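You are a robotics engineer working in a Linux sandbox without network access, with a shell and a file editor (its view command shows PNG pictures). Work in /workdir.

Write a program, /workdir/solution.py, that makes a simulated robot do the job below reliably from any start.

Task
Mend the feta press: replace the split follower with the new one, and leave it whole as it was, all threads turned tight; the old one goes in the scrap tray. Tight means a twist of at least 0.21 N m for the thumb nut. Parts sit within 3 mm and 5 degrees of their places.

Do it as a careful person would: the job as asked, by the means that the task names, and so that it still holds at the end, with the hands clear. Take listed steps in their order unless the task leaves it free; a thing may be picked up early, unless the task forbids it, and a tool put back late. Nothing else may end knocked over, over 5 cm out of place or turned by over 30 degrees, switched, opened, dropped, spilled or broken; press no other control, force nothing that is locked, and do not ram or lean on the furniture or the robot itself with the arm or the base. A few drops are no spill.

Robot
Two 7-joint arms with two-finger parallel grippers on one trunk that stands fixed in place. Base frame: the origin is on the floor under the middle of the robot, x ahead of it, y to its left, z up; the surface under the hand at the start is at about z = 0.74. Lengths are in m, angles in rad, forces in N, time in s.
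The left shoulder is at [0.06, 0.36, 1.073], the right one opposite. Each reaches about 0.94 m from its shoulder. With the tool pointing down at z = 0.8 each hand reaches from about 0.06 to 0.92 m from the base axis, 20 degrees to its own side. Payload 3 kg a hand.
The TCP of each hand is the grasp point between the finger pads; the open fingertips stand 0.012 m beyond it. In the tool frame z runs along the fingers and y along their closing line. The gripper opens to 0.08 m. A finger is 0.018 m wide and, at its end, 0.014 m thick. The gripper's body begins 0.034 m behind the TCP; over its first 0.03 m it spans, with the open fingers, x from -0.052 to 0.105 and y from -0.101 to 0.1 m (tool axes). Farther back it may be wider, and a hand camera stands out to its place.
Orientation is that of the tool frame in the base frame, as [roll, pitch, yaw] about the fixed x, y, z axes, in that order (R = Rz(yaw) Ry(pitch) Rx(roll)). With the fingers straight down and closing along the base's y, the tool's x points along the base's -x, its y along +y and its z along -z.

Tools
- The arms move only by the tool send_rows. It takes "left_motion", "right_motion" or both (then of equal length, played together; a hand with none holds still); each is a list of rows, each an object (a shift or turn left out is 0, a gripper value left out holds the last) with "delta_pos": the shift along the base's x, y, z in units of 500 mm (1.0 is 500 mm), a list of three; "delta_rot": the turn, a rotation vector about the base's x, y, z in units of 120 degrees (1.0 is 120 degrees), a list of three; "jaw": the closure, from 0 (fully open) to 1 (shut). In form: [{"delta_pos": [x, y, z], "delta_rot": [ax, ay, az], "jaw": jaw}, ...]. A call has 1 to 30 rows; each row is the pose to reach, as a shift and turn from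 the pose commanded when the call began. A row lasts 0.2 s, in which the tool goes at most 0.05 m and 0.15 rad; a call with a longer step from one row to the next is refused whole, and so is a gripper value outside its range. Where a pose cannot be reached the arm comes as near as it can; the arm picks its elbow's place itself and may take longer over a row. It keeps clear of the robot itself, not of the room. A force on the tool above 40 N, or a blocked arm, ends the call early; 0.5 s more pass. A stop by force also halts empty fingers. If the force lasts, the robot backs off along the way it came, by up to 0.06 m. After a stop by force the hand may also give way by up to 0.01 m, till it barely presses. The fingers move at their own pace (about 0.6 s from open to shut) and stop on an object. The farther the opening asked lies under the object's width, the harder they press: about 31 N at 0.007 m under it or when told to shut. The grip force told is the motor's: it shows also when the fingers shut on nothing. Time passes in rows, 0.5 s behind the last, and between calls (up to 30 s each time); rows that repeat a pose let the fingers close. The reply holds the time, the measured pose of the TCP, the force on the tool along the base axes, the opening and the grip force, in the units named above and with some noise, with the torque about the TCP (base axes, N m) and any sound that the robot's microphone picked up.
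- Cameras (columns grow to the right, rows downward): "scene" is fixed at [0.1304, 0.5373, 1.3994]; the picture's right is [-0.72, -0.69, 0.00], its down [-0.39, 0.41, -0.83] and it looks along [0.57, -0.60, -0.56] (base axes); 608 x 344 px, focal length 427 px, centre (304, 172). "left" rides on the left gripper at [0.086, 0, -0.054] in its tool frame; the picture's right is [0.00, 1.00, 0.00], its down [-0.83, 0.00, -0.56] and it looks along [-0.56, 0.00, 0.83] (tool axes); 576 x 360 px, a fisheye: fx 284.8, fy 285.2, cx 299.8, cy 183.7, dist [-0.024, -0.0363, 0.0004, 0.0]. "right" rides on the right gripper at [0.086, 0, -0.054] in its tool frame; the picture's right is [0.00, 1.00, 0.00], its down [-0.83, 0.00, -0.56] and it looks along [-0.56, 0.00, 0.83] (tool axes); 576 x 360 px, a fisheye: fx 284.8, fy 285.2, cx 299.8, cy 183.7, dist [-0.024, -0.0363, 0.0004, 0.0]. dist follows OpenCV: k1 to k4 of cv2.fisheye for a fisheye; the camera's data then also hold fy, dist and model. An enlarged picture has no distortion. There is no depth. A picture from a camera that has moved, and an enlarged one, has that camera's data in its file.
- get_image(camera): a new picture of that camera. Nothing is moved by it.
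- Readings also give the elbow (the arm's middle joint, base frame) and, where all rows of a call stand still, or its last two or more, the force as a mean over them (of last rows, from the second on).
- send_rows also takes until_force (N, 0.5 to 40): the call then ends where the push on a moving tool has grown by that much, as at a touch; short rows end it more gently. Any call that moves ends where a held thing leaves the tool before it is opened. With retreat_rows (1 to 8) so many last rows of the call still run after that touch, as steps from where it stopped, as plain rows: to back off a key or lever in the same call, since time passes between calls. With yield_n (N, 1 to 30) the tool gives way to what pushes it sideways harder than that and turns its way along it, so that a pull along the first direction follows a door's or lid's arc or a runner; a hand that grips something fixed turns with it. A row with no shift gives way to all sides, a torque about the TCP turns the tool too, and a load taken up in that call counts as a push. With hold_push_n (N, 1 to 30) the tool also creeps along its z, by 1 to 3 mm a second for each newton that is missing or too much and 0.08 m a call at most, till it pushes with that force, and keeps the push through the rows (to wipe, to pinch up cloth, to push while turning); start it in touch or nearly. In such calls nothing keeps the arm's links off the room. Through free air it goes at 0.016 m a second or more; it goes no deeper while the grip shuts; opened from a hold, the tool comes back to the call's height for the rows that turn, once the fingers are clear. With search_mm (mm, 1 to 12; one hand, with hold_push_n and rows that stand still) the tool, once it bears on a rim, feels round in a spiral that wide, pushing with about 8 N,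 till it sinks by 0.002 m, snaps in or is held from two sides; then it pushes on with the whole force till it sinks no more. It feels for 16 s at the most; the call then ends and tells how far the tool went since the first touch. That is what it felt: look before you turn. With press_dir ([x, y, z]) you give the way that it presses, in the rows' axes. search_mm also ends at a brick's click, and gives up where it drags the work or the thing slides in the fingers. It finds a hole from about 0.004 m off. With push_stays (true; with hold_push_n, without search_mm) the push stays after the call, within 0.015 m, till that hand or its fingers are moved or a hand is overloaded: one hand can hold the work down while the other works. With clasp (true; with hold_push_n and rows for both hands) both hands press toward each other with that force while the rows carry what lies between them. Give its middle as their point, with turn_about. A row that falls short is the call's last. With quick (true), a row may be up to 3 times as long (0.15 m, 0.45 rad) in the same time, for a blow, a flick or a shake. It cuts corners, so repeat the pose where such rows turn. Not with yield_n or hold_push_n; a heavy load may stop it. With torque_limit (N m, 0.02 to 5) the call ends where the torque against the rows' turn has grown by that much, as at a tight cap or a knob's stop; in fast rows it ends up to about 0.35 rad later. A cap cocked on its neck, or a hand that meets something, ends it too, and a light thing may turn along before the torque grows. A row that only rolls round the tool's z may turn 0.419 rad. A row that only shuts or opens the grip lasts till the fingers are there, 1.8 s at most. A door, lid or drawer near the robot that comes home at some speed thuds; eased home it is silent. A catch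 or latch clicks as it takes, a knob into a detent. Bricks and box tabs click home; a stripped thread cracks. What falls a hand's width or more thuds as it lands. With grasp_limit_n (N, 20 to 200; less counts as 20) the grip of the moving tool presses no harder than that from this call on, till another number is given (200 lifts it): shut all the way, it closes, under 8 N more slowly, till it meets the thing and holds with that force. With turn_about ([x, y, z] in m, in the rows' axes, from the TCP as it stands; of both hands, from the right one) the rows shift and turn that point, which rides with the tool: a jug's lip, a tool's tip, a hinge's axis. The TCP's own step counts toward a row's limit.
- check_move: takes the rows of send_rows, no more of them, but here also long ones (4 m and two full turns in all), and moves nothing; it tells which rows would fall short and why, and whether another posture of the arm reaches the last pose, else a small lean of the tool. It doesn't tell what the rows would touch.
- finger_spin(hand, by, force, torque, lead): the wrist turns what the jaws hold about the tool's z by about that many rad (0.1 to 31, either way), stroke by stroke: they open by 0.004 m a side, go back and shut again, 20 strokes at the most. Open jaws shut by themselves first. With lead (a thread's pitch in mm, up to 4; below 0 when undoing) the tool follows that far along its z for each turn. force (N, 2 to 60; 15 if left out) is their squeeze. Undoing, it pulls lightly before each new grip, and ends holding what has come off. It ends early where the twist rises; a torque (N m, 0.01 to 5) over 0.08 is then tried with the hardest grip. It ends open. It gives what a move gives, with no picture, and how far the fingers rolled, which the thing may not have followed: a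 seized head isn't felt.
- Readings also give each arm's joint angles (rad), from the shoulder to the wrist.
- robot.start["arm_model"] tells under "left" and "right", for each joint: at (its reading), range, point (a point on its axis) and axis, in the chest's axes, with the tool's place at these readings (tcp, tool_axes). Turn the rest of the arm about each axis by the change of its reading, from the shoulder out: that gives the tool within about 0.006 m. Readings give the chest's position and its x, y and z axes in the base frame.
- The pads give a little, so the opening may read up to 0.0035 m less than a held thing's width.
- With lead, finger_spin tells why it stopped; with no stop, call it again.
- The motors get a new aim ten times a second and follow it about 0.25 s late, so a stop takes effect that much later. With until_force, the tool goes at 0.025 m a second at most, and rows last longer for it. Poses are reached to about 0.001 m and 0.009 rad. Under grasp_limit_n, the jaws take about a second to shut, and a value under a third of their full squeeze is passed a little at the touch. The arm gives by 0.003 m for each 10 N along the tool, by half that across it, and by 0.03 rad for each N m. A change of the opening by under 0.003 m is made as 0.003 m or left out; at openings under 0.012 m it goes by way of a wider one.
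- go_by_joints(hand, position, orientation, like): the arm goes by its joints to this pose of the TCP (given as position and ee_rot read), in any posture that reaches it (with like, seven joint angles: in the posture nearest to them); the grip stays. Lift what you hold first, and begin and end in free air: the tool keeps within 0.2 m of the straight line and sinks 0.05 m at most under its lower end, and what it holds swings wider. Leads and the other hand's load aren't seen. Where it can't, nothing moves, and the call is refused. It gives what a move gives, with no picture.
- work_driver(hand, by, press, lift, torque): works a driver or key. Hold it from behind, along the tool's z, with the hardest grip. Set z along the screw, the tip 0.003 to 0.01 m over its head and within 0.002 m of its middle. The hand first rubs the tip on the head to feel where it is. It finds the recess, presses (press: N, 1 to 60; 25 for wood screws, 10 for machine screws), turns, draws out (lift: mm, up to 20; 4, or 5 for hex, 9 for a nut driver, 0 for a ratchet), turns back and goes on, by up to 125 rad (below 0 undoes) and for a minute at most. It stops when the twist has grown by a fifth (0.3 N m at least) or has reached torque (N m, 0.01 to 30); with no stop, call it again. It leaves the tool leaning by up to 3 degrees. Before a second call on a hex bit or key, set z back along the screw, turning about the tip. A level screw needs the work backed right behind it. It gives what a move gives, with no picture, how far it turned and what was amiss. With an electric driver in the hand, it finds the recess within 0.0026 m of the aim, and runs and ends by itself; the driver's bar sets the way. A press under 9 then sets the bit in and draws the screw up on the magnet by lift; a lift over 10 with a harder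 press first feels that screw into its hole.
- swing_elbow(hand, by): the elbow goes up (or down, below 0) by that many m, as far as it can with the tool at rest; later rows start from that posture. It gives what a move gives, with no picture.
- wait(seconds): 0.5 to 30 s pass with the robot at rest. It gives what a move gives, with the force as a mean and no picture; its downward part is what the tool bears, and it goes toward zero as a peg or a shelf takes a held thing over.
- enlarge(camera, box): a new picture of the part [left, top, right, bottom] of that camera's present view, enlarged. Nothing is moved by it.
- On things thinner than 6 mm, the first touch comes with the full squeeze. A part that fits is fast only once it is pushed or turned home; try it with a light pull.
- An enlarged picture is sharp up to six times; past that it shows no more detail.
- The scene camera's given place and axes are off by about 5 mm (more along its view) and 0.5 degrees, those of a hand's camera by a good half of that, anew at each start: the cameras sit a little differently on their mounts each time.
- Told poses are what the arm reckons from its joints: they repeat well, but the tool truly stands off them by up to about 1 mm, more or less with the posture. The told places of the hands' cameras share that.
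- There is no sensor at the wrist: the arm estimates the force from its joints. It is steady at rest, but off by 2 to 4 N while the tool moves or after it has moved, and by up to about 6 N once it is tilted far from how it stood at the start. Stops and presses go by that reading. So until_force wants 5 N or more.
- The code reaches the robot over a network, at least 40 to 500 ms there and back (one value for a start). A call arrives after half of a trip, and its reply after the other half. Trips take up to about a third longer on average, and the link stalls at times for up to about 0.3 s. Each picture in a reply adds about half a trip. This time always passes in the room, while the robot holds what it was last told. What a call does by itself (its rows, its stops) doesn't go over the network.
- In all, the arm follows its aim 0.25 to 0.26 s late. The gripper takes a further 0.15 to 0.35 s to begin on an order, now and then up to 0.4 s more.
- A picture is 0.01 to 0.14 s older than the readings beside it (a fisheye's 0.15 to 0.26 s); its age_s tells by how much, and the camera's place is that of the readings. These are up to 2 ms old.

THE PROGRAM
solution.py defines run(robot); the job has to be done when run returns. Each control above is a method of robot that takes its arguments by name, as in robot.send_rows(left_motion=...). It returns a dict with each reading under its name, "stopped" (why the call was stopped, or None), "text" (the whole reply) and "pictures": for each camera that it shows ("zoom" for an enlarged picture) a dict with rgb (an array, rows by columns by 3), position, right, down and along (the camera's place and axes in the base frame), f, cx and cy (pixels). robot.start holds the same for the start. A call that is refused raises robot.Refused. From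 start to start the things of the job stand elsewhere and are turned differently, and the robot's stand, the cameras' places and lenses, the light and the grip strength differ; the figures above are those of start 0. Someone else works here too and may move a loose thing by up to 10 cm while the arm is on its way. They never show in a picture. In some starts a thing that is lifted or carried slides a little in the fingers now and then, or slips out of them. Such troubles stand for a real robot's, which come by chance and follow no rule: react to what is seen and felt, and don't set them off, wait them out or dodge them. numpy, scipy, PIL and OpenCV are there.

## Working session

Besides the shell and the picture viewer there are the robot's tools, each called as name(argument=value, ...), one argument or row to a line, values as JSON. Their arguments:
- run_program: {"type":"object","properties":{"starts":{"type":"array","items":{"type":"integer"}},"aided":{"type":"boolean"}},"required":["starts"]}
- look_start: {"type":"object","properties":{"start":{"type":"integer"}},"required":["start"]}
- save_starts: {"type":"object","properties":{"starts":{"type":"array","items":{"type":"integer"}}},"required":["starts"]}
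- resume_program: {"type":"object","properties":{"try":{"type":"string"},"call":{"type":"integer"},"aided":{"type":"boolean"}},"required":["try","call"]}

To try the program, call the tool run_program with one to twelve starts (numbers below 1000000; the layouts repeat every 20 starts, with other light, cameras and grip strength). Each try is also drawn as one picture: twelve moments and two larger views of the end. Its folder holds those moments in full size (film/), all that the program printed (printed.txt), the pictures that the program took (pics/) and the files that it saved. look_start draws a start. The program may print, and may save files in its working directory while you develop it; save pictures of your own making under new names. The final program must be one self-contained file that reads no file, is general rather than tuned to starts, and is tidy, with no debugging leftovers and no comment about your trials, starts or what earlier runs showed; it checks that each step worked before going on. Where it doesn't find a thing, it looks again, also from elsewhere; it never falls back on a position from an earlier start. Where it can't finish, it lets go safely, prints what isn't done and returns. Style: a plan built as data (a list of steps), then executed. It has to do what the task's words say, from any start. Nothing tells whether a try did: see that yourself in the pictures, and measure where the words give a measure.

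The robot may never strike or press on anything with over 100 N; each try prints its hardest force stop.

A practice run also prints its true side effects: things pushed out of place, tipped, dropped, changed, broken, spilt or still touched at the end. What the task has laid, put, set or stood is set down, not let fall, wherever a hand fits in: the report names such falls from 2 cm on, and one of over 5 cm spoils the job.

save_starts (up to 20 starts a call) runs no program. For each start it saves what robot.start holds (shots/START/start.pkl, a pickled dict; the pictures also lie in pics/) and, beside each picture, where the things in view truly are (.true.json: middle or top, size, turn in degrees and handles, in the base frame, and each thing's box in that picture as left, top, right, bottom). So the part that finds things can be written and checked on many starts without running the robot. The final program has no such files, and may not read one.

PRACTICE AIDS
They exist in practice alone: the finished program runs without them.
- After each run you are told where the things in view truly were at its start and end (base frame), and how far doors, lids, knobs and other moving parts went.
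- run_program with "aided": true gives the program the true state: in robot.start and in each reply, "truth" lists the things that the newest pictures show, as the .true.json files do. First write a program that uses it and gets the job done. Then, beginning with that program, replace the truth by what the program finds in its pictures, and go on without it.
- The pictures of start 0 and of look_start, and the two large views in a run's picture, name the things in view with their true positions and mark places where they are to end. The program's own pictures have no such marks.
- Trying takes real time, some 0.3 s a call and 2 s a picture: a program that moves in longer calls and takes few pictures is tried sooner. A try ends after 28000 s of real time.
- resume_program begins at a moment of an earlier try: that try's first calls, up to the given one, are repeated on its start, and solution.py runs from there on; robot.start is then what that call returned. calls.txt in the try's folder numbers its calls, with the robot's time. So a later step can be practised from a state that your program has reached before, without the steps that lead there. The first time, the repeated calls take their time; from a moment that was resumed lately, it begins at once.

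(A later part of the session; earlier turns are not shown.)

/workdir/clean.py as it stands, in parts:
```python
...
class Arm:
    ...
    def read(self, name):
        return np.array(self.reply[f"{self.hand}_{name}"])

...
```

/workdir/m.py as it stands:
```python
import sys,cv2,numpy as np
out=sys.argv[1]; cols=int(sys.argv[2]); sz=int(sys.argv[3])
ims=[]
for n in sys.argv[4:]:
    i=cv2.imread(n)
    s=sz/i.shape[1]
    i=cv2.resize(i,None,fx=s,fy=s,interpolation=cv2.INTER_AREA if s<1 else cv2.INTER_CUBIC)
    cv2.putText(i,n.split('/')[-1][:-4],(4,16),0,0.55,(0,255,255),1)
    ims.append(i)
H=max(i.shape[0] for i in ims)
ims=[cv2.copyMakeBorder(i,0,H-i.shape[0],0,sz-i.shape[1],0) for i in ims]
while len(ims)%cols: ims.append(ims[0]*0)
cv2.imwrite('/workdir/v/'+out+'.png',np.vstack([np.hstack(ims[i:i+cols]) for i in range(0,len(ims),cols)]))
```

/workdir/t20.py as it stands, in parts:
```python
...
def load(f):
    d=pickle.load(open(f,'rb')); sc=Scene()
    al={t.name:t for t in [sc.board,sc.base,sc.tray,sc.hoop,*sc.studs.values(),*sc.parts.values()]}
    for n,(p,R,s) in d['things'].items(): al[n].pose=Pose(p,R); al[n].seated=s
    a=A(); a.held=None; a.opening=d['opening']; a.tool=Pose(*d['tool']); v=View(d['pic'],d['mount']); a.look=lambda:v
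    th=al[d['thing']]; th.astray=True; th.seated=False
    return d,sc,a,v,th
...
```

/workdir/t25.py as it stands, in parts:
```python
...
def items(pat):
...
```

```bash
cd /workdir && awk '/DROP right spacer/{f=1} f' runs/019_start123/log.txt | cut -c1-215 | head -90
```

```text
 390.4 DROP right spacer [597.2, -42.7, 958.6]
 390.4    HEARD ['heard: thud']
 391.8   #284 r n0 o29 [597.4, -42.8, 958.7] y0.00 e [0.5, -0.0, -0.3] F [1.4, 3.1, 0.9] Tz -0.08 w28.9 j7 0.85 
 394.0 TROUBLE Trouble('the right spacer has slipped from the right hand') 
 394.0 STEP recover
 396.8   #288 r n2 o43 [597.3, -42.8, 958.7] y0.00 e [0.4, -0.0, -0.3] F [1.4, 3.1, 1.0] Tz -0.08 w42.9 j7 0.85 
 397.8   #289 r n2  [630.3, -27.4, 962.6] y0.00 e [0.5, -0.4, -0.4] F [-0.2, 1.1, 1.3] Tz -0.05 w42.9 j7 0.85 
 397.8  GAUGE 068_r_right_spacer FAIL 0.24/0.07 w0.20 [625.3, -37.9, 870.7] d [-4.5, -10.9, -4.3] yaw -10.0 tilt 0.6  TRUE d[35.2, 16.2, 121.7] tilt 90
 400.1   #291 r n4 o80 [536.8, -42.5, 1015.1] y0.00 e [0.4, 0.4, 0.1] F [-0.8, -1.1, 0.1] Tz -0.01 w80.0 j7 0.79 
 400.1  GAUGE 070_r_right_spacer OK 0.73/0.55 w0.01 [586.2, -64.3, 760.0] d [-0.2, -10.0, 11.0] yaw -100.9 tilt 91.7  TRUE d[-1.6, -0.6, 0.8] tilt 90
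 400.1  SEEK 069_r_seek_right_spacer True [586.2, -64.3, 760.0] cpu 3.7
 405.1   #294 r n3  [559.0, -54.6, 962.9] y0.00 e [0.6, -0.0, -0.1] F [1.8, 1.2, 2.1] Tz -0.13 w80.0 j7 0.83 
 405.1  GAUGE 071_r_right_spacer OK 0.75/0.57 w0.00 [591.2, -45.1, 759.9] d [2.8, 9.5, 10.9] yaw -102.4 tilt 87.9  TRUE d[-1.1, -0.8, 1.2] tilt 90
 413.2   #296 r n22 o0 [577.0, -55.3, 957.8] y2.25 e [0.6, 0.2, 0.3] F [-1.9, 1.0, 0.0] Tz -0.02 w0.0 j7 -0.54 
 415.9   #297 r n11  [584.8, -55.7, 955.0] y-2.88 e [0.2, 0.2, -0.0] F [-2.2, 0.7, 0.9] Tz 0.02 w0.0 j7 -0.88 
 420.9   #298 r n22  [585.4, -55.6, 847.5] y-2.88 e [0.8, 0.3, -0.0] F [-0.9, -0.2, 2.2] Tz 0.03 w0.0 j7 -0.79 
 423.8   #299 r n12  [585.3, -55.9, 793.7] y-2.88 e [0.7, 0.0, -0.1] F [-1.7, 1.7, 3.9] Tz -0.02 w0.0 j7 -0.76 
 426.1   #300 r n10  [585.8, -55.3, 784.3] y-2.88 e [0.0, 0.0, 0.0] F [-0.3, 0.0, 4.0] Tz -0.02 w0.0 j7 -0.76 STOP stopped in row 9 (right hand): the force on the tool changed by as much as was asked; the commanded 
 427.0   #301 r n2  [585.5, -55.3, 784.0] y-2.88 e [-0.3, 0.0, 1.2] F [-0.9, 0.3, 7.6] Tz -0.13 w0.0 j7 -0.75 
 429.8   #302 r n11  [564.3, -77.2, 782.3] y-2.88 e [-0.3, -0.7, -0.5] F [-0.4, 0.7, -0.6] Tz -0.14 w0.0 j7 -0.70 
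 431.3   #303 r n5  [564.0, -77.6, 812.5] y-2.88 e [-0.6, -1.1, -0.3] F [-0.5, 0.3, -1.0] Tz -0.17 w0.0 j7 -0.70 
 432.9   #304 r n5  [564.0, -76.7, 954.5] y-2.88 e [-0.6, -0.2, -0.5] F [0.6, 1.1, 1.3] Tz 0.03 w0.0 j7 -0.77 
 437.8   #305 r n22 o80 [542.9, -58.5, 987.8] y-0.77 e [0.0, 0.0, 0.0] F [-0.2, -1.0, -0.7] Tz -0.14 w79.6 j7 -2.16 STOP the hand fell short of its aim
 437.8 TROUBLE Trouble('the right hand was stopped: the hand fell short of its aim') 
 437.8 STEP recover
 440.0   #307 r n2 o80 [543.3, -58.6, 987.7] y-0.77 e [0.4, -0.1, -0.1] F [0.0, -0.9, -0.8] Tz -0.17 w79.6 j7 -2.16 
 440.8   #308 r n3  [541.7, -58.1, 997.3] y-0.77 e [0.0, 0.0, 0.0] F [0.0, -1.1, -0.4] Tz -0.08 w79.6 j7 -2.16 STOP the hand fell short of its aim
 445.0  UNWIND [419.5, -460.1, 1049.6] [0.208, -0.574, -0.456, 2.634, -0.281, 1.052, -0.044]
 448.5   #310 r n14  [630.3, -26.5, 963.3] y0.00 e [0.5, 0.5, 0.3] F [0.3, 1.1, 0.8] Tz -0.05 w79.6 j7 0.50 
 448.5  GAUGE 072_r_right_spacer FAIL 0.23/0.07 w0.20 [625.3, -37.6, 871.8] d [-4.5, -10.6, -3.2] yaw -10.0 tilt 0.6  TRUE d[35.2, 16.5, 122.8] tilt 90
 450.2   #312 r n4 o80 [531.7, -45.1, 1015.6] y0.00 e [0.5, -0.0, 0.6] F [0.5, 1.0, 1.7] Tz -0.01 w79.6 j7 0.59 
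 450.2  GAUGE 074_r_right_spacer OK 0.70/0.57 w0.00 [586.0, -63.9, 760.0] d [-0.8, -8.6, 11.0] yaw -102.9 tilt 91.5  TRUE d[-1.8, -0.2, 0.8] tilt 90
 450.2  SEEK 073_r_seek_right_spacer True [586.0, -63.9, 760.0] cpu 3.3
 454.8   #315 r n3  [558.8, -54.1, 963.4] y0.00 e [0.6, 0.1, 0.4] F [-0.4, -0.1, 0.3] Tz -0.09 w79.6 j7 0.54 
 454.8  GAUGE 075_r_right_spacer OK 0.76/0.55 w0.00 [590.8, -45.1, 760.0] d [2.6, 9.1, 11.0] yaw -100.9 tilt 88.0  TRUE d[-1.5, -0.8, 1.3] tilt 90
 462.2   #317 r n22 o0 [576.6, -55.1, 958.1] y2.25 e [0.5, 0.3, 0.6] F [-0.5, 0.7, 1.1] Tz -0.06 w0.0 j7 -0.67 
 464.9   #318 r n11  [584.3, -55.7, 956.0] y-2.88 e [0.1, 0.2, 1.0] F [-1.5, 1.9, 1.0] Tz -0.27 w0.0 j7 -0.51 
 469.9   #319 r n22  [584.4, -56.4, 848.3] y-2.88 e [0.2, -0.5, 0.7] F [-1.9, 1.8, 1.8] Tz -0.21 w0.0 j7 -0.21 
 472.8   #320 r n12  [584.6, -56.1, 794.3] y-2.88 e [0.4, -0.2, 0.3] F [-3.9, 1.6, 1.9] Tz 0.01 w0.0 j7 -0.14 
 475.2   #321 r n10  [585.0, -55.4, 784.6] y-2.90 e [0.0, 0.0, 0.0] F [-2.6, 1.3, 1.6] Tz -0.13 w0.0 j7 -0.14 STOP stopped in row 9 (right hand): the force on the tool changed by as much as was asked; the commanded 
 476.1   #322 r n2  [585.0, -55.4, 784.4] y-2.90 e [0.0, 0.0, 1.3] F [-1.3, 0.1, 5.6] Tz -0.06 w0.0 j7 -0.14 
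 478.9   #323 r n11  [563.5, -77.4, 782.6] y-2.90 e [-0.3, -0.8, -0.5] F [0.6, 1.3, 2.2] Tz -0.15 w0.0 j7 -0.10 
 480.4   #324 r n5  [563.4, -77.4, 813.0] y-2.90 e [-0.4, -0.8, -0.1] F [-0.4, 0.1, 0.4] Tz -0.17 w0.0 j7 -0.14 
 481.9   #325 r n5  [563.9, -76.8, 955.0] y-2.90 e [0.1, -0.2, -0.0] F [-1.3, -0.9, 1.8] Tz 0.01 w0.0 j7 -0.47 
 489.4   #326 r n22 o80 [542.5, -58.5, 987.7] y-0.77 e [0.0, 0.0, 0.0] F [-0.7, -0.9, -1.5] Tz -0.05 w79.6 j7 -2.17 STOP the hand fell short of its aim
 489.4 TROUBLE Trouble('the right hand was stopped: the hand fell short of its aim') 
 489.4 STEP recover
 491.6   #328 r n2 o80 [542.6, -58.4, 987.6] y-0.77 e [0.1, 0.1, -0.1] F [-0.6, -0.9, -1.6] Tz -0.04 w79.6 j7 -2.17 
 492.4   #329 r n3  [541.4, -58.7, 997.6] y-0.77 e [0.0, 0.0, 0.0] F [-0.4, -0.2, -2.8] Tz -0.09 w79.6 j7 -2.16 STOP the hand fell short of its aim
 496.7  UNWIND [419.8, -460.4, 1049.9] [0.208, -0.576, -0.457, 2.634, -0.279, 1.049, -0.045]
 500.2   #331 r n14  [629.8, -26.7, 963.2] y0.00 e [0.0, 0.3, 0.2] F [0.9, 0.1, 1.5] Tz 0.03 w79.6 j7 0.49 
 500.2  GAUGE 076_r_right_spacer FAIL 0.29/0.08 w0.20 [625.5, -37.4, 871.1] d [-4.3, -10.5, -3.9] yaw -10.0 tilt 1.0  TRUE d[35.5, 16.8, 122.1] tilt 90
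 501.9   #333 r n4 o80 [531.2, -45.2, 1015.0] y0.00 e [0.4, -0.1, -0.0] F [-0.8, 1.6, 1.5] Tz 0.15 w79.6 j7 0.58 
 501.9  GAUGE 078_r_right_spacer OK 0.70/0.55 w0.01 [590.2, -44.1, 760.0] d [3.1, 10.8, 11.0] yaw -112.3 tilt 89.4  TRUE d[-1.9, 0.1, 1.1] tilt 90
 501.9  SEEK 077_r_seek_right_spacer True [590.2, -44.1, 760.0] cpu 4.2
 507.4   #336 r n3  [558.3, -53.8, 963.2] y0.00 e [0.2, 0.1, 0.2] F [0.0, 1.1, 2.0] Tz -0.14 w79.6 j7 0.53 
 507.4  GAUGE 079_r_right_spacer OK 0.74/0.58 w0.00 [586.2, -64.4, 759.8] d [-2.0, -10.4, 10.8] yaw 73.1 tilt 88.4  TRUE d[-1.9, -0.5, 1.0] tilt 90
 514.6   #338 r n22 o0 [575.8, -55.5, 957.1] y2.25 e [0.1, -0.4, -0.4] F [-1.2, 2.6, 1.8] Tz -0.17 w0.0 j7 -0.63 
 517.4   #339 r n11  [584.4, -55.1, 955.1] y-2.88 e [0.7, 0.6, 0.1] F [-3.8, 0.6, 1.5] Tz -0.23 w0.0 j7 -0.51 
 522.4   #340 r n22  [583.6, -55.1, 847.1] y-2.88 e [-0.1, 0.6, -0.2] F [-0.7, 0.2, 2.9] Tz 0.12 w0.0 j7 -0.22 
 525.3   #341 r n12  [583.9, -55.0, 793.5] y-2.88 e [0.2, 0.7, 0.1] F [-2.0, 0.1, 2.2] Tz 0.01 w0.0 j7 -0.15 
 527.5   #342 r n10  [584.4, -55.3, 784.6] y-2.89 e [0.0, 0.0, 0.0] F [-2.1, -0.2, 1.6] Tz 0.01 w0.0 j7 -0.14 STOP stopped in row 8 (right hand): the force on the tool changed by as much as was asked; the commanded 
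 528.4   #343 r n2  [583.9, -55.4, 784.4] y-2.89 e [-0.5, -0.1, 1.3] F [-1.9, 0.1, 4.9] Tz -0.07 w0.0 j7 -0.14 
 531.2   #344 r n11  [562.5, -76.7, 782.5] y-2.89 e [-0.7, -0.2, -0.6] F [-0.9, 0.6, 2.1] Tz -0.05 w0.0 j7 -0.11 
 532.7   #345 r n5  [562.9, -76.6, 813.0] y-2.89 e [-0.3, -0.1, -0.1] F [-1.6, 1.5, -0.3] Tz -0.19 w0.0 j7 -0.14 
 534.3   #346 r n5  [562.6, -76.7, 955.0] y-2.89 e [-0.6, -0.2, -0.0] F [-0.7, 0.4, -0.2] Tz -0.09 w0.0 j7 -0.48 
 542.0   #347 r n22 o80 [540.0, -69.1, 987.3] y-0.77 e [0.0, 0.0, 0.0] F [-2.0, 0.3, 0.3] Tz -0.13 w80.0 j7 -2.19 STOP the hand fell short of its aim
 542.0 TROUBLE Trouble('the right hand was stopped: the hand fell short of its aim') 
 542.0 STEP recover
 544.1   #349 r n2 o80 [540.0, -69.0, 987.3] y-0.77 e [0.0, 0.1, 0.0] F [-1.7, 0.0, 0.0] Tz -0.12 w80.0 j7 -2.19 
 544.9   #350 r n3  [538.7, -68.1, 997.3] y-0.77 e [0.0, 0.0, 0.0] F [-1.8, 0.3, -0.1] Tz -0.29 w80.0 j7 -2.18 STOP the hand fell short of its aim
 549.3  UNWIND [419.9, -460.0, 1049.9] [0.204, -0.574, -0.45, 2.634, -0.279, 1.051, -0.037]
 552.8   #352 r n14  [629.1, -26.6, 963.0] y0.00 e [-0.7, 0.4, -0.0] F [-0.2, -0.1, 1.3] Tz 0.03 w80.0 j7 0.49 
 552.8  GAUGE 080_r_right_spacer FAIL 0.25/0.10 w0.20 [625.7, -37.3, 870.7] d [-4.1, -10.4, -4.3] yaw -10.0 tilt 0.7  TRUE d[36.6, 15.7, 121.7] tilt 90
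 554.8   #354 r n5 o80 [526.2, -64.4, 1015.2] y0.00 e [0.0, -0.0, 0.2] F [1.1, 1.4, -0.2] Tz 0.01 w80.0 j7 0.55 
 554.8  GAUGE 082_r_right_spacer OK 0.79/0.53 w0.01 [586.3, -64.0, 759.9] d [-0.9, -9.3, 10.9] yaw 88.3 tilt 89.2  TRUE d[-1.2, -1.1, 1.0] tilt 90
 554.8  SEEK 081_r_seek_right_spacer True [586.3, -64.0, 759.9] cpu 3.0
 559.1   #357 r n3  [558.2, -54.4, 963.4] y0.00 e [0.4, -0.3, 0.4] F [0.9, -0.7, 1.7] Tz 0.09 w80.0 j7 0.52 
 559.1  GAUGE 083_r_right_spacer OK 0.68/0.54 w0.00 [589.9, -43.7, 759.9] d [2.1, 10.4, 10.9] yaw -101.0 tilt 88.3  TRUE d[-0.8, -0.5, 1.2] tilt 90
 566.7   #359 r n22 o0 [575.8, -54.6, 958.2] y2.25 e [0.1, -0.1, 0.7] F [-1.4, 1.1, 0.2] Tz -0.1 w0.0 j7 -0.68 
 569.4   #360 r n11  [584.1, -55.0, 955.5] y-2.88 e [0.3, -0.3, 0.5] F [-2.9, 1.4, 2.0] Tz -0.26 w0.0 j7 -0.54 
 574.4   #361 r n22  [583.9, -55.0, 847.6] y-2.88 e [0.1, -0.3, 0.1] F [-1.3, 1.0, 2.7] Tz 0.11 w0.0 j7 -0.26 
 577.3   #362 r n12  [584.1, -54.9, 793.7] y-2.88 e [0.3, -0.2, -0.1] F [-0.8, 0.7, 3.3] Tz -0.08 w0.0 j7 -0.17 
 579.6   #363 r n10  [584.3, -54.8, 784.7] y-2.87 e [0.0, 0.0, 0.0] F [-1.1, 1.0, 3.9] Tz -0.26 w0.0 j7 -0.16 STOP stopped in row 8 (right hand): the force on the tool changed by as much as was asked; the commanded 
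 580.5   #364 r n2  [584.6, -54.5, 784.5] y-2.87 e [0.3, 0.3, 1.3] F [-1.1, 0.3, 7.1] Tz -0.17 w0.0 j7 -0.16 
 583.3   #365 r n11  [562.6, -76.0, 783.2] y-2.87 e [-0.5, 0.0, 0.0] F [0.8, 2.4, 0.9] Tz -0.12 w0.0 j7 -0.12 
 584.8   #366 r n5  [562.7, -76.0, 812.8] y-2.87 e [-0.4, 0.0, -0.4] F [-0.3, -0.8, 0.7] Tz 0.03 w0.0 j7 -0.16 
 586.4   #367 r n5  [562.8, -75.7, 955.2] y-2.87 e [-0.3, 0.3, 0.2] F [-0.6, -0.5, 1.3] Tz 0.05 w0.0 j7 -0.52 
 593.8   #368 r n22 o80 [541.6, -57.0, 988.0] y-0.76 e [0.0, 0.0, 0.0] F [-1.0, 0.2, -1.9] Tz -0.22 w80.0 j7 -2.17 STOP the hand fell short of its aim
 593.8 TROUBLE Trouble('the right hand was stopped: the hand fell short of its aim') 
```

```bash
cd /workdir && ls runs/019_start123/0{69,70,71,73,75,77,79}*.jpg && python3 m.py a 3 420 runs/019_start123/0{69,70,71,73,75,79}*.jpg; python3 - <<'E'
import pickle
d=pickle.load(open('/workdir/shots/0/start.pkl','rb'))
import numpy as np
for h in ('left','right'):
    m=d['arm_model'][h]
    print(h,{k:(np.round(v,3).tolist()) for k,v in m.items()})
E
```

```text
runs/019_start123/069_r_seek_right_spacer.jpg
runs/019_start123/070_r_right_spacer.jpg
runs/019_start123/071_r_right_spacer.jpg
runs/019_start123/073_r_seek_right_spacer.jpg
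runs/019_start123/075_r_right_spacer.jpg
runs/019_start123/077_r_seek_right_spacer.jpg
runs/019_start123/079_r_right_spacer.jpgTraceback (most recent call last):
  File "<stdin>", line 6, in <module>
    return _wrapfunc(a, 'round', decimals=decimals, out=out)
    return _wrapit(obj, method, *args, **kwds)
    result = getattr(arr, method)(*args, **kwds)
numpy._core._exceptions._UFuncOutputCastingError: Cannot cast ufunc 'multiply' output from dtype('float64') to dtype('bool') with casting rule 'same_kind'
```

View /workdir/v/a.png

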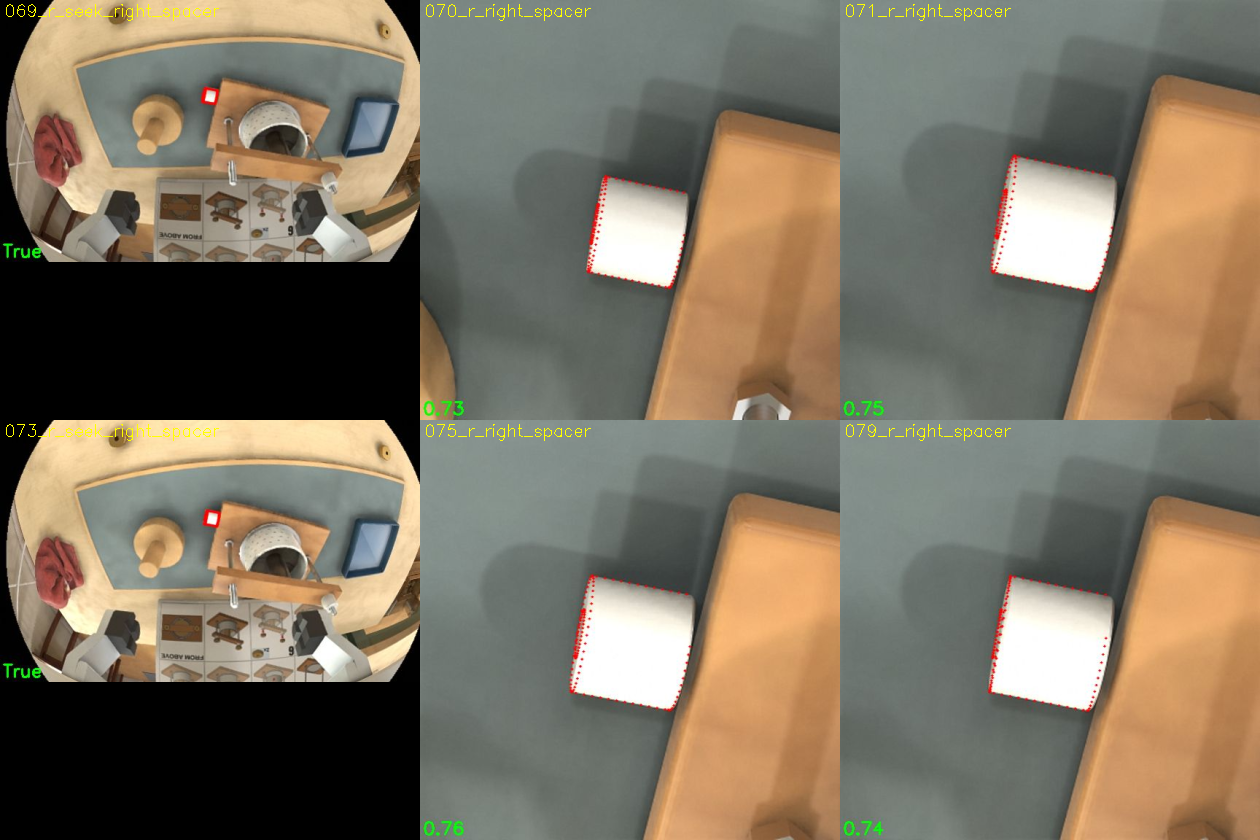

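```bash
cd /workdir && python3 - <<'E'
import pickle,glob,re
import numpy as np
d=pickle.load(open('/workdir/shots/0/start.pkl','rb'))
for h in ('left','right'):
    m=d['arm_model'][h]; print(h,np.round(m['range'],2).tolist(),np.round(m['at'],2))
n=0;ns=set()
for f in sorted(glob.glob('runs/0*/log.txt')):
    L=open(f).read().split('\n'); n+=1
    for i,l in enumerate(L):
        if 'TROUBLE' in l and 'slipped' in l and not any('DROP' in x for x in L[max(0,i-5):i]):
            prev=[x for x in L[max(0,i-6):i] if '#' in x][-1:]; step=[x for x in L[:i] if 'STEP' in x][-1]
            nxt=[x for x in L[i:] if 'SEEK' in x and 'True' in x][:1]
            ns.add(f)
            print(f.split('/')[1],step.split('STEP')[1],'|',l.split("'")[1][4:22],'| last',re.findall(r'\[.*?\]',prev[0])[0] if prev else '',re.findall(r' n\d+',prev[0])[0] if prev else '','| found',re.findall(r'\[.*?\]',nxt[0])[0] if nxt else '')
print(n,len(ns))
E
```

```text
left [[-2.86, 2.86], [-1.73, 1.73], [-2.86, 2.86], [0.1, 3.04], [-2.86, 2.86], [-0.58, 3.12], [-3.65, 2.08]] [ 0.17  0.13  0.09  1.8  -0.01  1.21  0.27]
right [[-2.86, 2.86], [-1.73, 1.73], [-2.86, 2.86], [0.1, 3.04], [-2.86, 2.86], [-0.58, 3.12], [-3.65, 2.08]] [ 0.19 -0.26  0.13  2.35  0.04  1.05  0.3 ]
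012_start0  take_off left nut | left nut has slipp | last [456.9, 92.3, 1000.5]  n20 | found [499.7, 66.0, 755.9]
012_start1  take_off left nut | left nut has slipp | last [545.4, 214.5, 945.2]  n0 | found [434.7, 258.8, 740.2]
012_start1  take_off right nut | right nut has slip | last [331.9, 31.6, 1055.1]  n20 | found [438.9, 98.9, 756.1]
012_start17  take_off left nut | left nut has slipp | last [635.5, 151.4, 945.7]  n0 | found [781.7, 277.2, 755.8]
012_start3  take_off left nut | left nut has slipp | last [622.6, 114.1, 956.9]  n0 | found [689.2, 134.6, 784.9]
013_start0  take_off left nut | left nut has slipp | last [460.2, 93.1, 1000.1]  n20 | found [496.1, 106.9, 740.4]
013_start0  take_off right nut | right nut has slip | last [518.9, -144.1, 1057.2]  n20 | found 
013_start1  take_off left nut | left nut has slipp | last [544.6, 213.8, 945.6]  n0 | found [428.4, 323.7, 740.1]
013_start1  take_off right nut | right nut has slip | last [332.8, 30.6, 1031.9]  n20 | found [273.3, -6.0, 756.2]
013_start1  take_off left spacer | left spacer has sl | last [449.6, 183.1, 1056.9]  n20 | found [480.2, 226.0, 780.0]
013_start17  take_off left nut | left nut has slipp | last [634.8, 146.7, 945.1]  n0 | found [916.2, 38.1, 755.9]
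013_start3  take_off left nut | left nut has slipp | last [622.1, 113.6, 957.5]  n0 | found [621.2, 114.4, 769.1]
014_start26  put_on crossbar | crossbar has slipp | last [331.2, 30.1, 756.2]  n0 | found [332.3, 31.4, 739.3]
014_start26  recover | crossbar has slipp | last [332.0, 30.5, 771.0]  n3 | found [339.7, 25.5, 739.2]
014_start32  take_off left nut | left nut has slipp | last [594.5, 233.1, 957.0]  n2 | found [356.2, 376.8, 740.0]
014_start33  take_off right spacer | right spacer has s | last [580.5, 55.9, 958.7]  n2 | found [439.7, -9.5, 739.6]
014_start40  scrap split follower | split follower has | last [637.1, -41.0, 846.9]  n0 | found 
014_start41  take_off left nut | left nut has slipp | last [548.6, 211.4, 957.1]  n2 | found [559.1, 255.1, 765.1]
017_start110  recover | right nut has slip | last [429.9, -257.8, 956.7]  n22 | found [475.0, -348.5, 765.0]
017_start110  put_on crossbar | crossbar has slipp | last [409.1, -72.2, 770.0]  n3 | found [411.0, -74.2, 738.3]
017_start110  run_down left nut 0.0012 | left nut has slipp | last [412.5, 170.0, 768.9]  n3 | found [434.7, 256.9, 740.2]
017_start117  take_off right nut | right nut has slip | last [593.8, 5.8, 956.3]  n2 | found [394.2, -169.4, 740.2]
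017_start118  take_off right nut | right nut has slip | last [597.7, -35.2, 957.6]  n2 | found [341.5, -275.8, 740.1]
017_start118  recover | right spacer has s | last [521.4, -79.6, 779.0]  n3 | found [559.9, -76.9, 748.9]
017_start120  recover | right nut has slip | last [404.5, -203.1, 768.8]  n3 | found [426.6, -250.5, 756.1]
018_start47  take_off crossbar | crossbar has slipp | last [600.7, -50.4, 959.9]  n2 | found [407.7, -48.2, 738.5]
018_start47  run_down left nut 0.0012 | left nut has slipp | last [408.4, 194.7, 768.6]  n3 | found [430.1, 174.8, 756.0]
019_start130  take_off left spacer | left spacer has sl | last [601.1, -3.0, 890.1]  n0 | found [413.1, -78.9, 738.2]
019_start130  put_on crossbar | crossbar has slipp | last [403.7, -75.4, 769.3]  n3 | found [413.1, -78.9, 738.2]
019_start130  put_on crossbar | crossbar has slipp | last [404.5, -74.4, 771.2]  n3 | found [403.3, -74.7, 738.1]
91 19
```

```bash
cd /workdir && for s in 125 126; do echo == $s; tac runs/019_start$s/log.txt | awk '{print} /DROP/{exit}' | tac | grep -v "   #" | cut -c1-200 | head -40; done
```

```text
== 125
 486.6 DROP crossbar [572.9, -38.9, 958.7]
 486.6    HEARD ['heard: thud']
 490.0 TROUBLE Trouble('the crossbar has slipped from the right hand') 
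 490.0 STEP recover
 496.0  GAUGE 086_r_crossbar FAIL 0.19/0.14 w0.08 [576.0, -50.4, 858.1] d [-5.5, -11.3, -0.9] yaw 17.5 tilt 4.1  TRUE d[91.8, 21.2, 101.1] tilt 90
 498.3  GAUGE 088_r_crossbar FAIL 0.30/0.22 w0.23 [517.4, -57.5, 764.8] d [2.6, 0.1, -0.0] yaw 7.1 tilt 1.2  TRUE d[33.5, 13.4, 7.8] tilt 90
 498.3  SEEK 087_r_seek_crossbar False  cpu 11.6
 513.5  SEEK 089_r_seek_crossbar False  cpu 12.4
 530.5  GAUGE 091_r_crossbar FAIL 0.42/0.21 w0.24 [588.2, 53.7, 779.6] d [0.4, 0.6, 6.6] yaw 105.3 tilt 6.3  TRUE d[104.2, 125.6, 22.5] tilt 90
 530.5  SEEK 090_r_seek_crossbar False  cpu 11.8
 549.8  GAUGE 093_r_crossbar OK 0.52/0.27 w0.24 [638.3, -13.7, 827.8] d [-0.2, 0.0, 1.1] yaw 15.8 tilt 12.1  TRUE d[155.5, 58.4, 70.6] tilt 90
 549.8  GAUGE 094_r_crossbar FAIL 0.45/0.16 w0.25 [535.4, -25.7, 829.1] d [0.5, 0.1, 2.3] yaw 10.5 tilt 7.8  TRUE d[51.1, 44.3, 72.1] tilt 90
 549.8  GAUGE 095_r_crossbar FAIL 0.28/0.21 w0.03 [551.2, 17.7, 832.4] d [-11.3, 7.9, 7.5] yaw 53.6 tilt 4.1  TRUE d[67.6, 89.2, 75.4] tilt 90
 549.8  SEEK 092_r_seek_crossbar False  cpu 10.6
 566.1  SEEK 096_r_seek_crossbar False  cpu 8.9
 577.7  GAUGE 098_r_crossbar FAIL 0.33/0.21 w0.23 [628.9, -108.1, 766.2] d [14.8, 6.3, 0.4] yaw -71.9 tilt 5.9  TRUE d[145.0, -37.9, 9.1] tilt 90
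 577.7  GAUGE 099_r_crossbar FAIL 0.28/0.19 w0.23 [514.5, -66.5, 764.2] d [0.5, 2.5, -3.5] yaw 5.5 tilt 4.9  TRUE d[30.0, 4.0, 7.2] tilt 90
 577.7  SEEK 097_r_seek_crossbar False  cpu 11.5
 592.8  GAUGE 101_r_crossbar OK 0.56/0.29 w0.19 [528.1, -67.7, 774.3] d [-1.5, -0.9, 2.9] yaw 16.0 tilt 2.4  TRUE d[43.8, 3.2, 17.3] tilt 90
 592.8  GAUGE 102_r_crossbar FAIL 0.41/0.25 w0.22 [612.2, -118.8, 771.2] d [-0.5, 0.7, 1.0] yaw -67.5 tilt 3.8  TRUE d[127.7, -48.0, 14.1] tilt 90
 592.8  SEEK 100_r_seek_crossbar False  cpu 12.0
 606.8  GAUGE 104_r_crossbar FAIL 0.42/0.24 w0.21 [587.0, 51.2, 758.8] d [-5.9, -0.9, -8.1] yaw -74.2 tilt 7.3  TRUE d[103.4, 121.3, 1.8] tilt 90
 606.8  GAUGE 105_r_crossbar FAIL 0.13/0.08 w0.14 [652.6, 18.8, 830.7] d [13.2, 14.1, -0.5] yaw -47.5 tilt 8.6  TRUE d[168.6, 91.0, 73.7] tilt 90
 606.8  SEEK 103_r_seek_crossbar False  cpu 9.6
 619.2  GAUGE 107_r_crossbar FAIL 0.24/0.19 w0.24 [516.5, -72.7, 766.6] d [-1.0, 3.4, -2.7] yaw 7.8 tilt 3.1  TRUE d[32.9, -1.6, 9.6] tilt 90
 619.2  SEEK 106_r_seek_crossbar False  cpu 9.9
 632.6  GAUGE 109_r_crossbar OK 0.57/0.26 w0.27 [846.3, -206.3, 740.8] d [3.0, -5.1, -2.8] yaw 70.8 tilt 10.8  TRUE d[362.8, -133.9, -16.3] tilt 90
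 632.6  SEEK 108_r_seek_crossbar False  cpu 8.1
 642.7  GAUGE 111_r_crossbar FAIL 0.39/0.20 w0.15 [913.8, 271.3, 749.6] d [2.6, 1.9, -0.9] yaw 0.3 tilt 45.0  TRUE d[424.3, 341.3, -9.8] tilt 90
 642.7  SEEK 110_r_seek_crossbar False  cpu 8.8
 654.4  SEEK 112_r_seek_crossbar False  cpu 8.0
 666.1  GAUGE 114_r_crossbar FAIL 0.35/0.20 w0.15 [650.7, -1.6, 828.7] d [13.7, -4.1, -0.5] yaw -19.6 tilt 3.4  TRUE d[167.0, 69.8, 71.7] tilt 90
 666.1  SEEK 113_r_seek_crossbar False  cpu 10.0
 680.2  GAUGE 116_r_crossbar FAIL 0.37/0.21 w0.05 [525.7, -66.3, 776.8] d [15.7, 7.6, 2.2] yaw 27.4 tilt 4.9  TRUE d[41.2, 4.2, 19.8] tilt 90
 680.2  SEEK 115_r_seek_crossbar False  cpu 12.8
 697.7  SEEK 117_r_seek_crossbar False  cpu 9.1
 697.7 TROUBLE Trouble('the crossbar was not found') 
 697.7 STEP recover
 713.5  GAUGE 118_r_crossbar FAIL 0.19/0.11 w0.09 [571.8, -37.7, 857.4] d [-9.7, 1.4, -1.6] yaw 17.5 tilt 4.1  TRUE d[87.6, 33.9, 100.3] tilt 90
 715.4  SEEK 119_r_seek_crossbar False  cpu 10.0
== 126
 207.6 DROP left nut [574.5, 176.0, 956.5]
 207.6    HEARD ['heard: thud']
 211.1 TROUBLE Trouble('the left nut has slipped from the left hand') 
 211.1 STEP recover
 215.0  GAUGE 043_l_left_nut FAIL 0.19/0.13 w0.05 [598.3, 152.0, 900.5] d [-10.7, 6.1, -1.5] yaw -2.6 tilt 0.6  TRUE d[23.3, -23.9, 131.5] tilt 0
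 217.2  GAUGE 045_l_left_nut FAIL 0.43/0.33 w0.26 [596.0, 180.3, 758.3] d [19.9, 5.5, 9.3] yaw -167.3 tilt 53.7  TRUE d[14.7, 2.8, -14.0] tilt 0
 217.2  GAUGE 046_l_left_nut OK 0.55/0.09 w0.25 [549.3, 2.0, 778.3] d [4.6, 13.7, 9.3] yaw -94.2 tilt 56.5  TRUE d[-55.1, -1.6, -120.3] tilt 0
 217.2  GAUGE 047_l_left_nut FAIL 0.29/0.14 w0.24 [549.6, 156.7, 784.9] d [2.1, -3.2, 15.9] yaw -11.4 tilt 91.0  TRUE d[-33.1, -17.2, 7.7] tilt 0
 217.2  SEEK 044_l_seek_left_nut False  cpu 9.7
 230.9  GAUGE 049_l_left_nut OK 0.56/0.15 w0.27 [573.4, 168.0, 749.1] d [-0.3, -9.2, 0.1] yaw 0.4 tilt 1.5  TRUE d[-1.6, -8.2, -19.9] tilt 0
 230.9  SEEK 048_l_seek_left_nut False  cpu 9.3
 245.1  GAUGE 051_l_left_nut FAIL 0.43/0.33 w0.25 [581.3, 184.4, 749.1] d [-0.2, 0.6, 0.1] yaw 0.3 tilt 0.7  TRUE d[6.2, 8.3, -19.9] tilt 0
 245.1  GAUGE 052_l_left_nut OK 0.84/0.75 w0.25 [574.4, 176.1, 769.2] d [0.1, 5.7, 0.2] yaw 110.6 tilt 0.2  TRUE d[-0.6, 0.1, 0.2] tilt 0
 245.1  SEEK 050_l_seek_left_nut True [574.4, 176.1, 769.2] cpu 11.0
 257.7  GAUGE 053_l_left_nut FAIL 0.34/0.28 w0.24 [584.3, 195.8, 758.3] d [9.9, 19.7, 9.3] yaw -115.3 tilt 53.6  TRUE d[6.5, 13.9, -14.0] tilt 0
 265.7  GAUGE 055_l_left_nut FAIL 0.42/0.33 w0.17 [552.1, 174.6, 758.4] d [-12.3, -2.4, 9.4] yaw -0.7 tilt 53.2  TRUE d[-16.5, -1.1, -13.8] tilt 0
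 265.7  GAUGE 056_l_left_nut FAIL 0.47/0.14 w0.26 [661.9, 155.1, 784.9] d [-1.4, -2.3, 15.9] yaw -94.6 tilt 92.5  TRUE d[87.2, -12.9, 7.6] tilt 0
 265.7  SEEK 054_l_seek_left_nut False  cpu 10.4
 281.9  GAUGE 058_l_left_nut FAIL 0.34/0.25 w0.25 [543.1, 17.8, 778.3] d [2.7, 1.7, 9.3] yaw -84.2 tilt 54.0  TRUE d[-60.2, 14.3, -120.1] tilt 0
 281.9  SEEK 057_l_seek_left_nut False  cpu 11.8
 296.6  GAUGE 060_l_left_nut OK 0.55/0.16 w0.24 [548.3, -6.6, 784.9] d [-1.1, 16.0, 15.9] yaw -94.3 tilt 82.8  TRUE d[-56.1, -11.6, -117.1] tilt 0
 296.6  GAUGE 061_l_left_nut OK 0.89/0.76 w0.23 [574.8, 175.5, 769.3] d [-3.3, 11.9, 0.3] yaw 153.8 tilt 0.2  TRUE d[-0.2, -0.5, 0.3] tilt 0
 296.6  SEEK 059_l_seek_left_nut True [574.8, 175.5, 769.3] cpu 8.2
 307.0  GAUGE 062_l_left_nut FAIL 0.36/0.27 w0.26 [595.7, 180.7, 758.3] d [21.0, 5.3, 9.3] yaw -164.6 tilt 53.8  TRUE d[14.5, 2.9, -14.0] tilt 0
 311.3  GAUGE 064_l_left_nut FAIL 0.33/0.19 w0.21 [526.9, -8.3, 758.3] d [-9.1, -3.0, 9.3] yaw 24.0 tilt 54.0  TRUE d[-71.2, -2.7, -140.0] tilt 0
 311.3  GAUGE 065_l_left_nut FAIL 0.30/0.18 w0.24 [543.0, 18.5, 784.9] d [-0.5, 9.5, 15.9] yaw 2.1 tilt 91.5  TRUE d[-69.0, 21.4, -118.3] tilt 0
 311.3  SEEK 063_l_seek_left_nut False  cpu 10.8
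 324.2  GAUGE 067_l_left_nut FAIL 0.25/0.11 w0.24 [547.8, 20.1, 784.9] d [1.4, 21.9, 15.9] yaw 40.8 tilt 90.1  TRUE d[-62.1, 17.6, -118.1] tilt 0
 324.2  GAUGE 068_l_left_nut FAIL 0.31/0.17 w0.21 [541.7, 35.7, 784.9] d [0.3, 14.3, 15.9] yaw -0.1 tilt 90.9  TRUE d[-70.2, 38.7, -118.2] tilt 0
 324.2  SEEK 066_l_seek_left_nut False  cpu 9.4
 336.9  GAUGE 070_l_left_nut FAIL 0.37/0.22 w0.23 [633.3, -4.4, 768.9] d [4.3, -3.0, -0.1] yaw -138.7 tilt 0.6  TRUE d[29.4, -1.4, -126.1] tilt 0
 336.9  GAUGE 071_l_left_nut FAIL 0.48/0.10 w0.24 [544.9, -0.6, 778.3] d [4.4, 8.6, 9.3] yaw -92.5 tilt 59.6  TRUE d[-59.5, -4.5, -120.7] tilt 0
 336.9  SEEK 069_l_seek_left_nut False  cpu 10.8
 351.5  GAUGE 073_l_left_nut OK 0.60/0.23 w0.25 [652.0, 154.7, 784.8] d [0.1, -8.1, 15.8] yaw -94.4 tilt 91.2  TRUE d[77.4, -13.3, 7.7] tilt 0
 351.5  GAUGE 074_l_left_nut FAIL 0.44/0.08 w0.25 [652.2, -2.1, 778.3] d [3.5, 1.0, 9.3] yaw -92.3 tilt 55.6  TRUE d[48.0, -5.7, -120.2] tilt 0
 351.5  GAUGE 075_l_left_nut FAIL 0.43/0.03 w0.25 [649.1, -2.0, 778.3] d [3.4, -4.6, 9.3] yaw -92.4 tilt 55.5  TRUE d[44.8, -5.6, -120.2] tilt 0
 351.5  SEEK 072_l_seek_left_nut False  cpu 10.1
 363.9  SEEK 076_l_seek_left_nut False  cpu 8.7
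 375.5  GAUGE 078_l_left_nut FAIL 0.35/0.21 w0.06 [808.1, -74.3, 749.3] d [-0.5, 3.9, 9.3] yaw 71.2 tilt 54.6  TRUE d[206.2, -65.2, -149.1] tilt 0
 375.5  GAUGE 079_l_left_nut OK 0.52/0.14 w0.29 [806.2, -12.6, 749.2] d [-9.6, -7.2, 9.2] yaw 40.2 tilt 62.6  TRUE d[207.7, -5.1, -150.1] tilt 0
```

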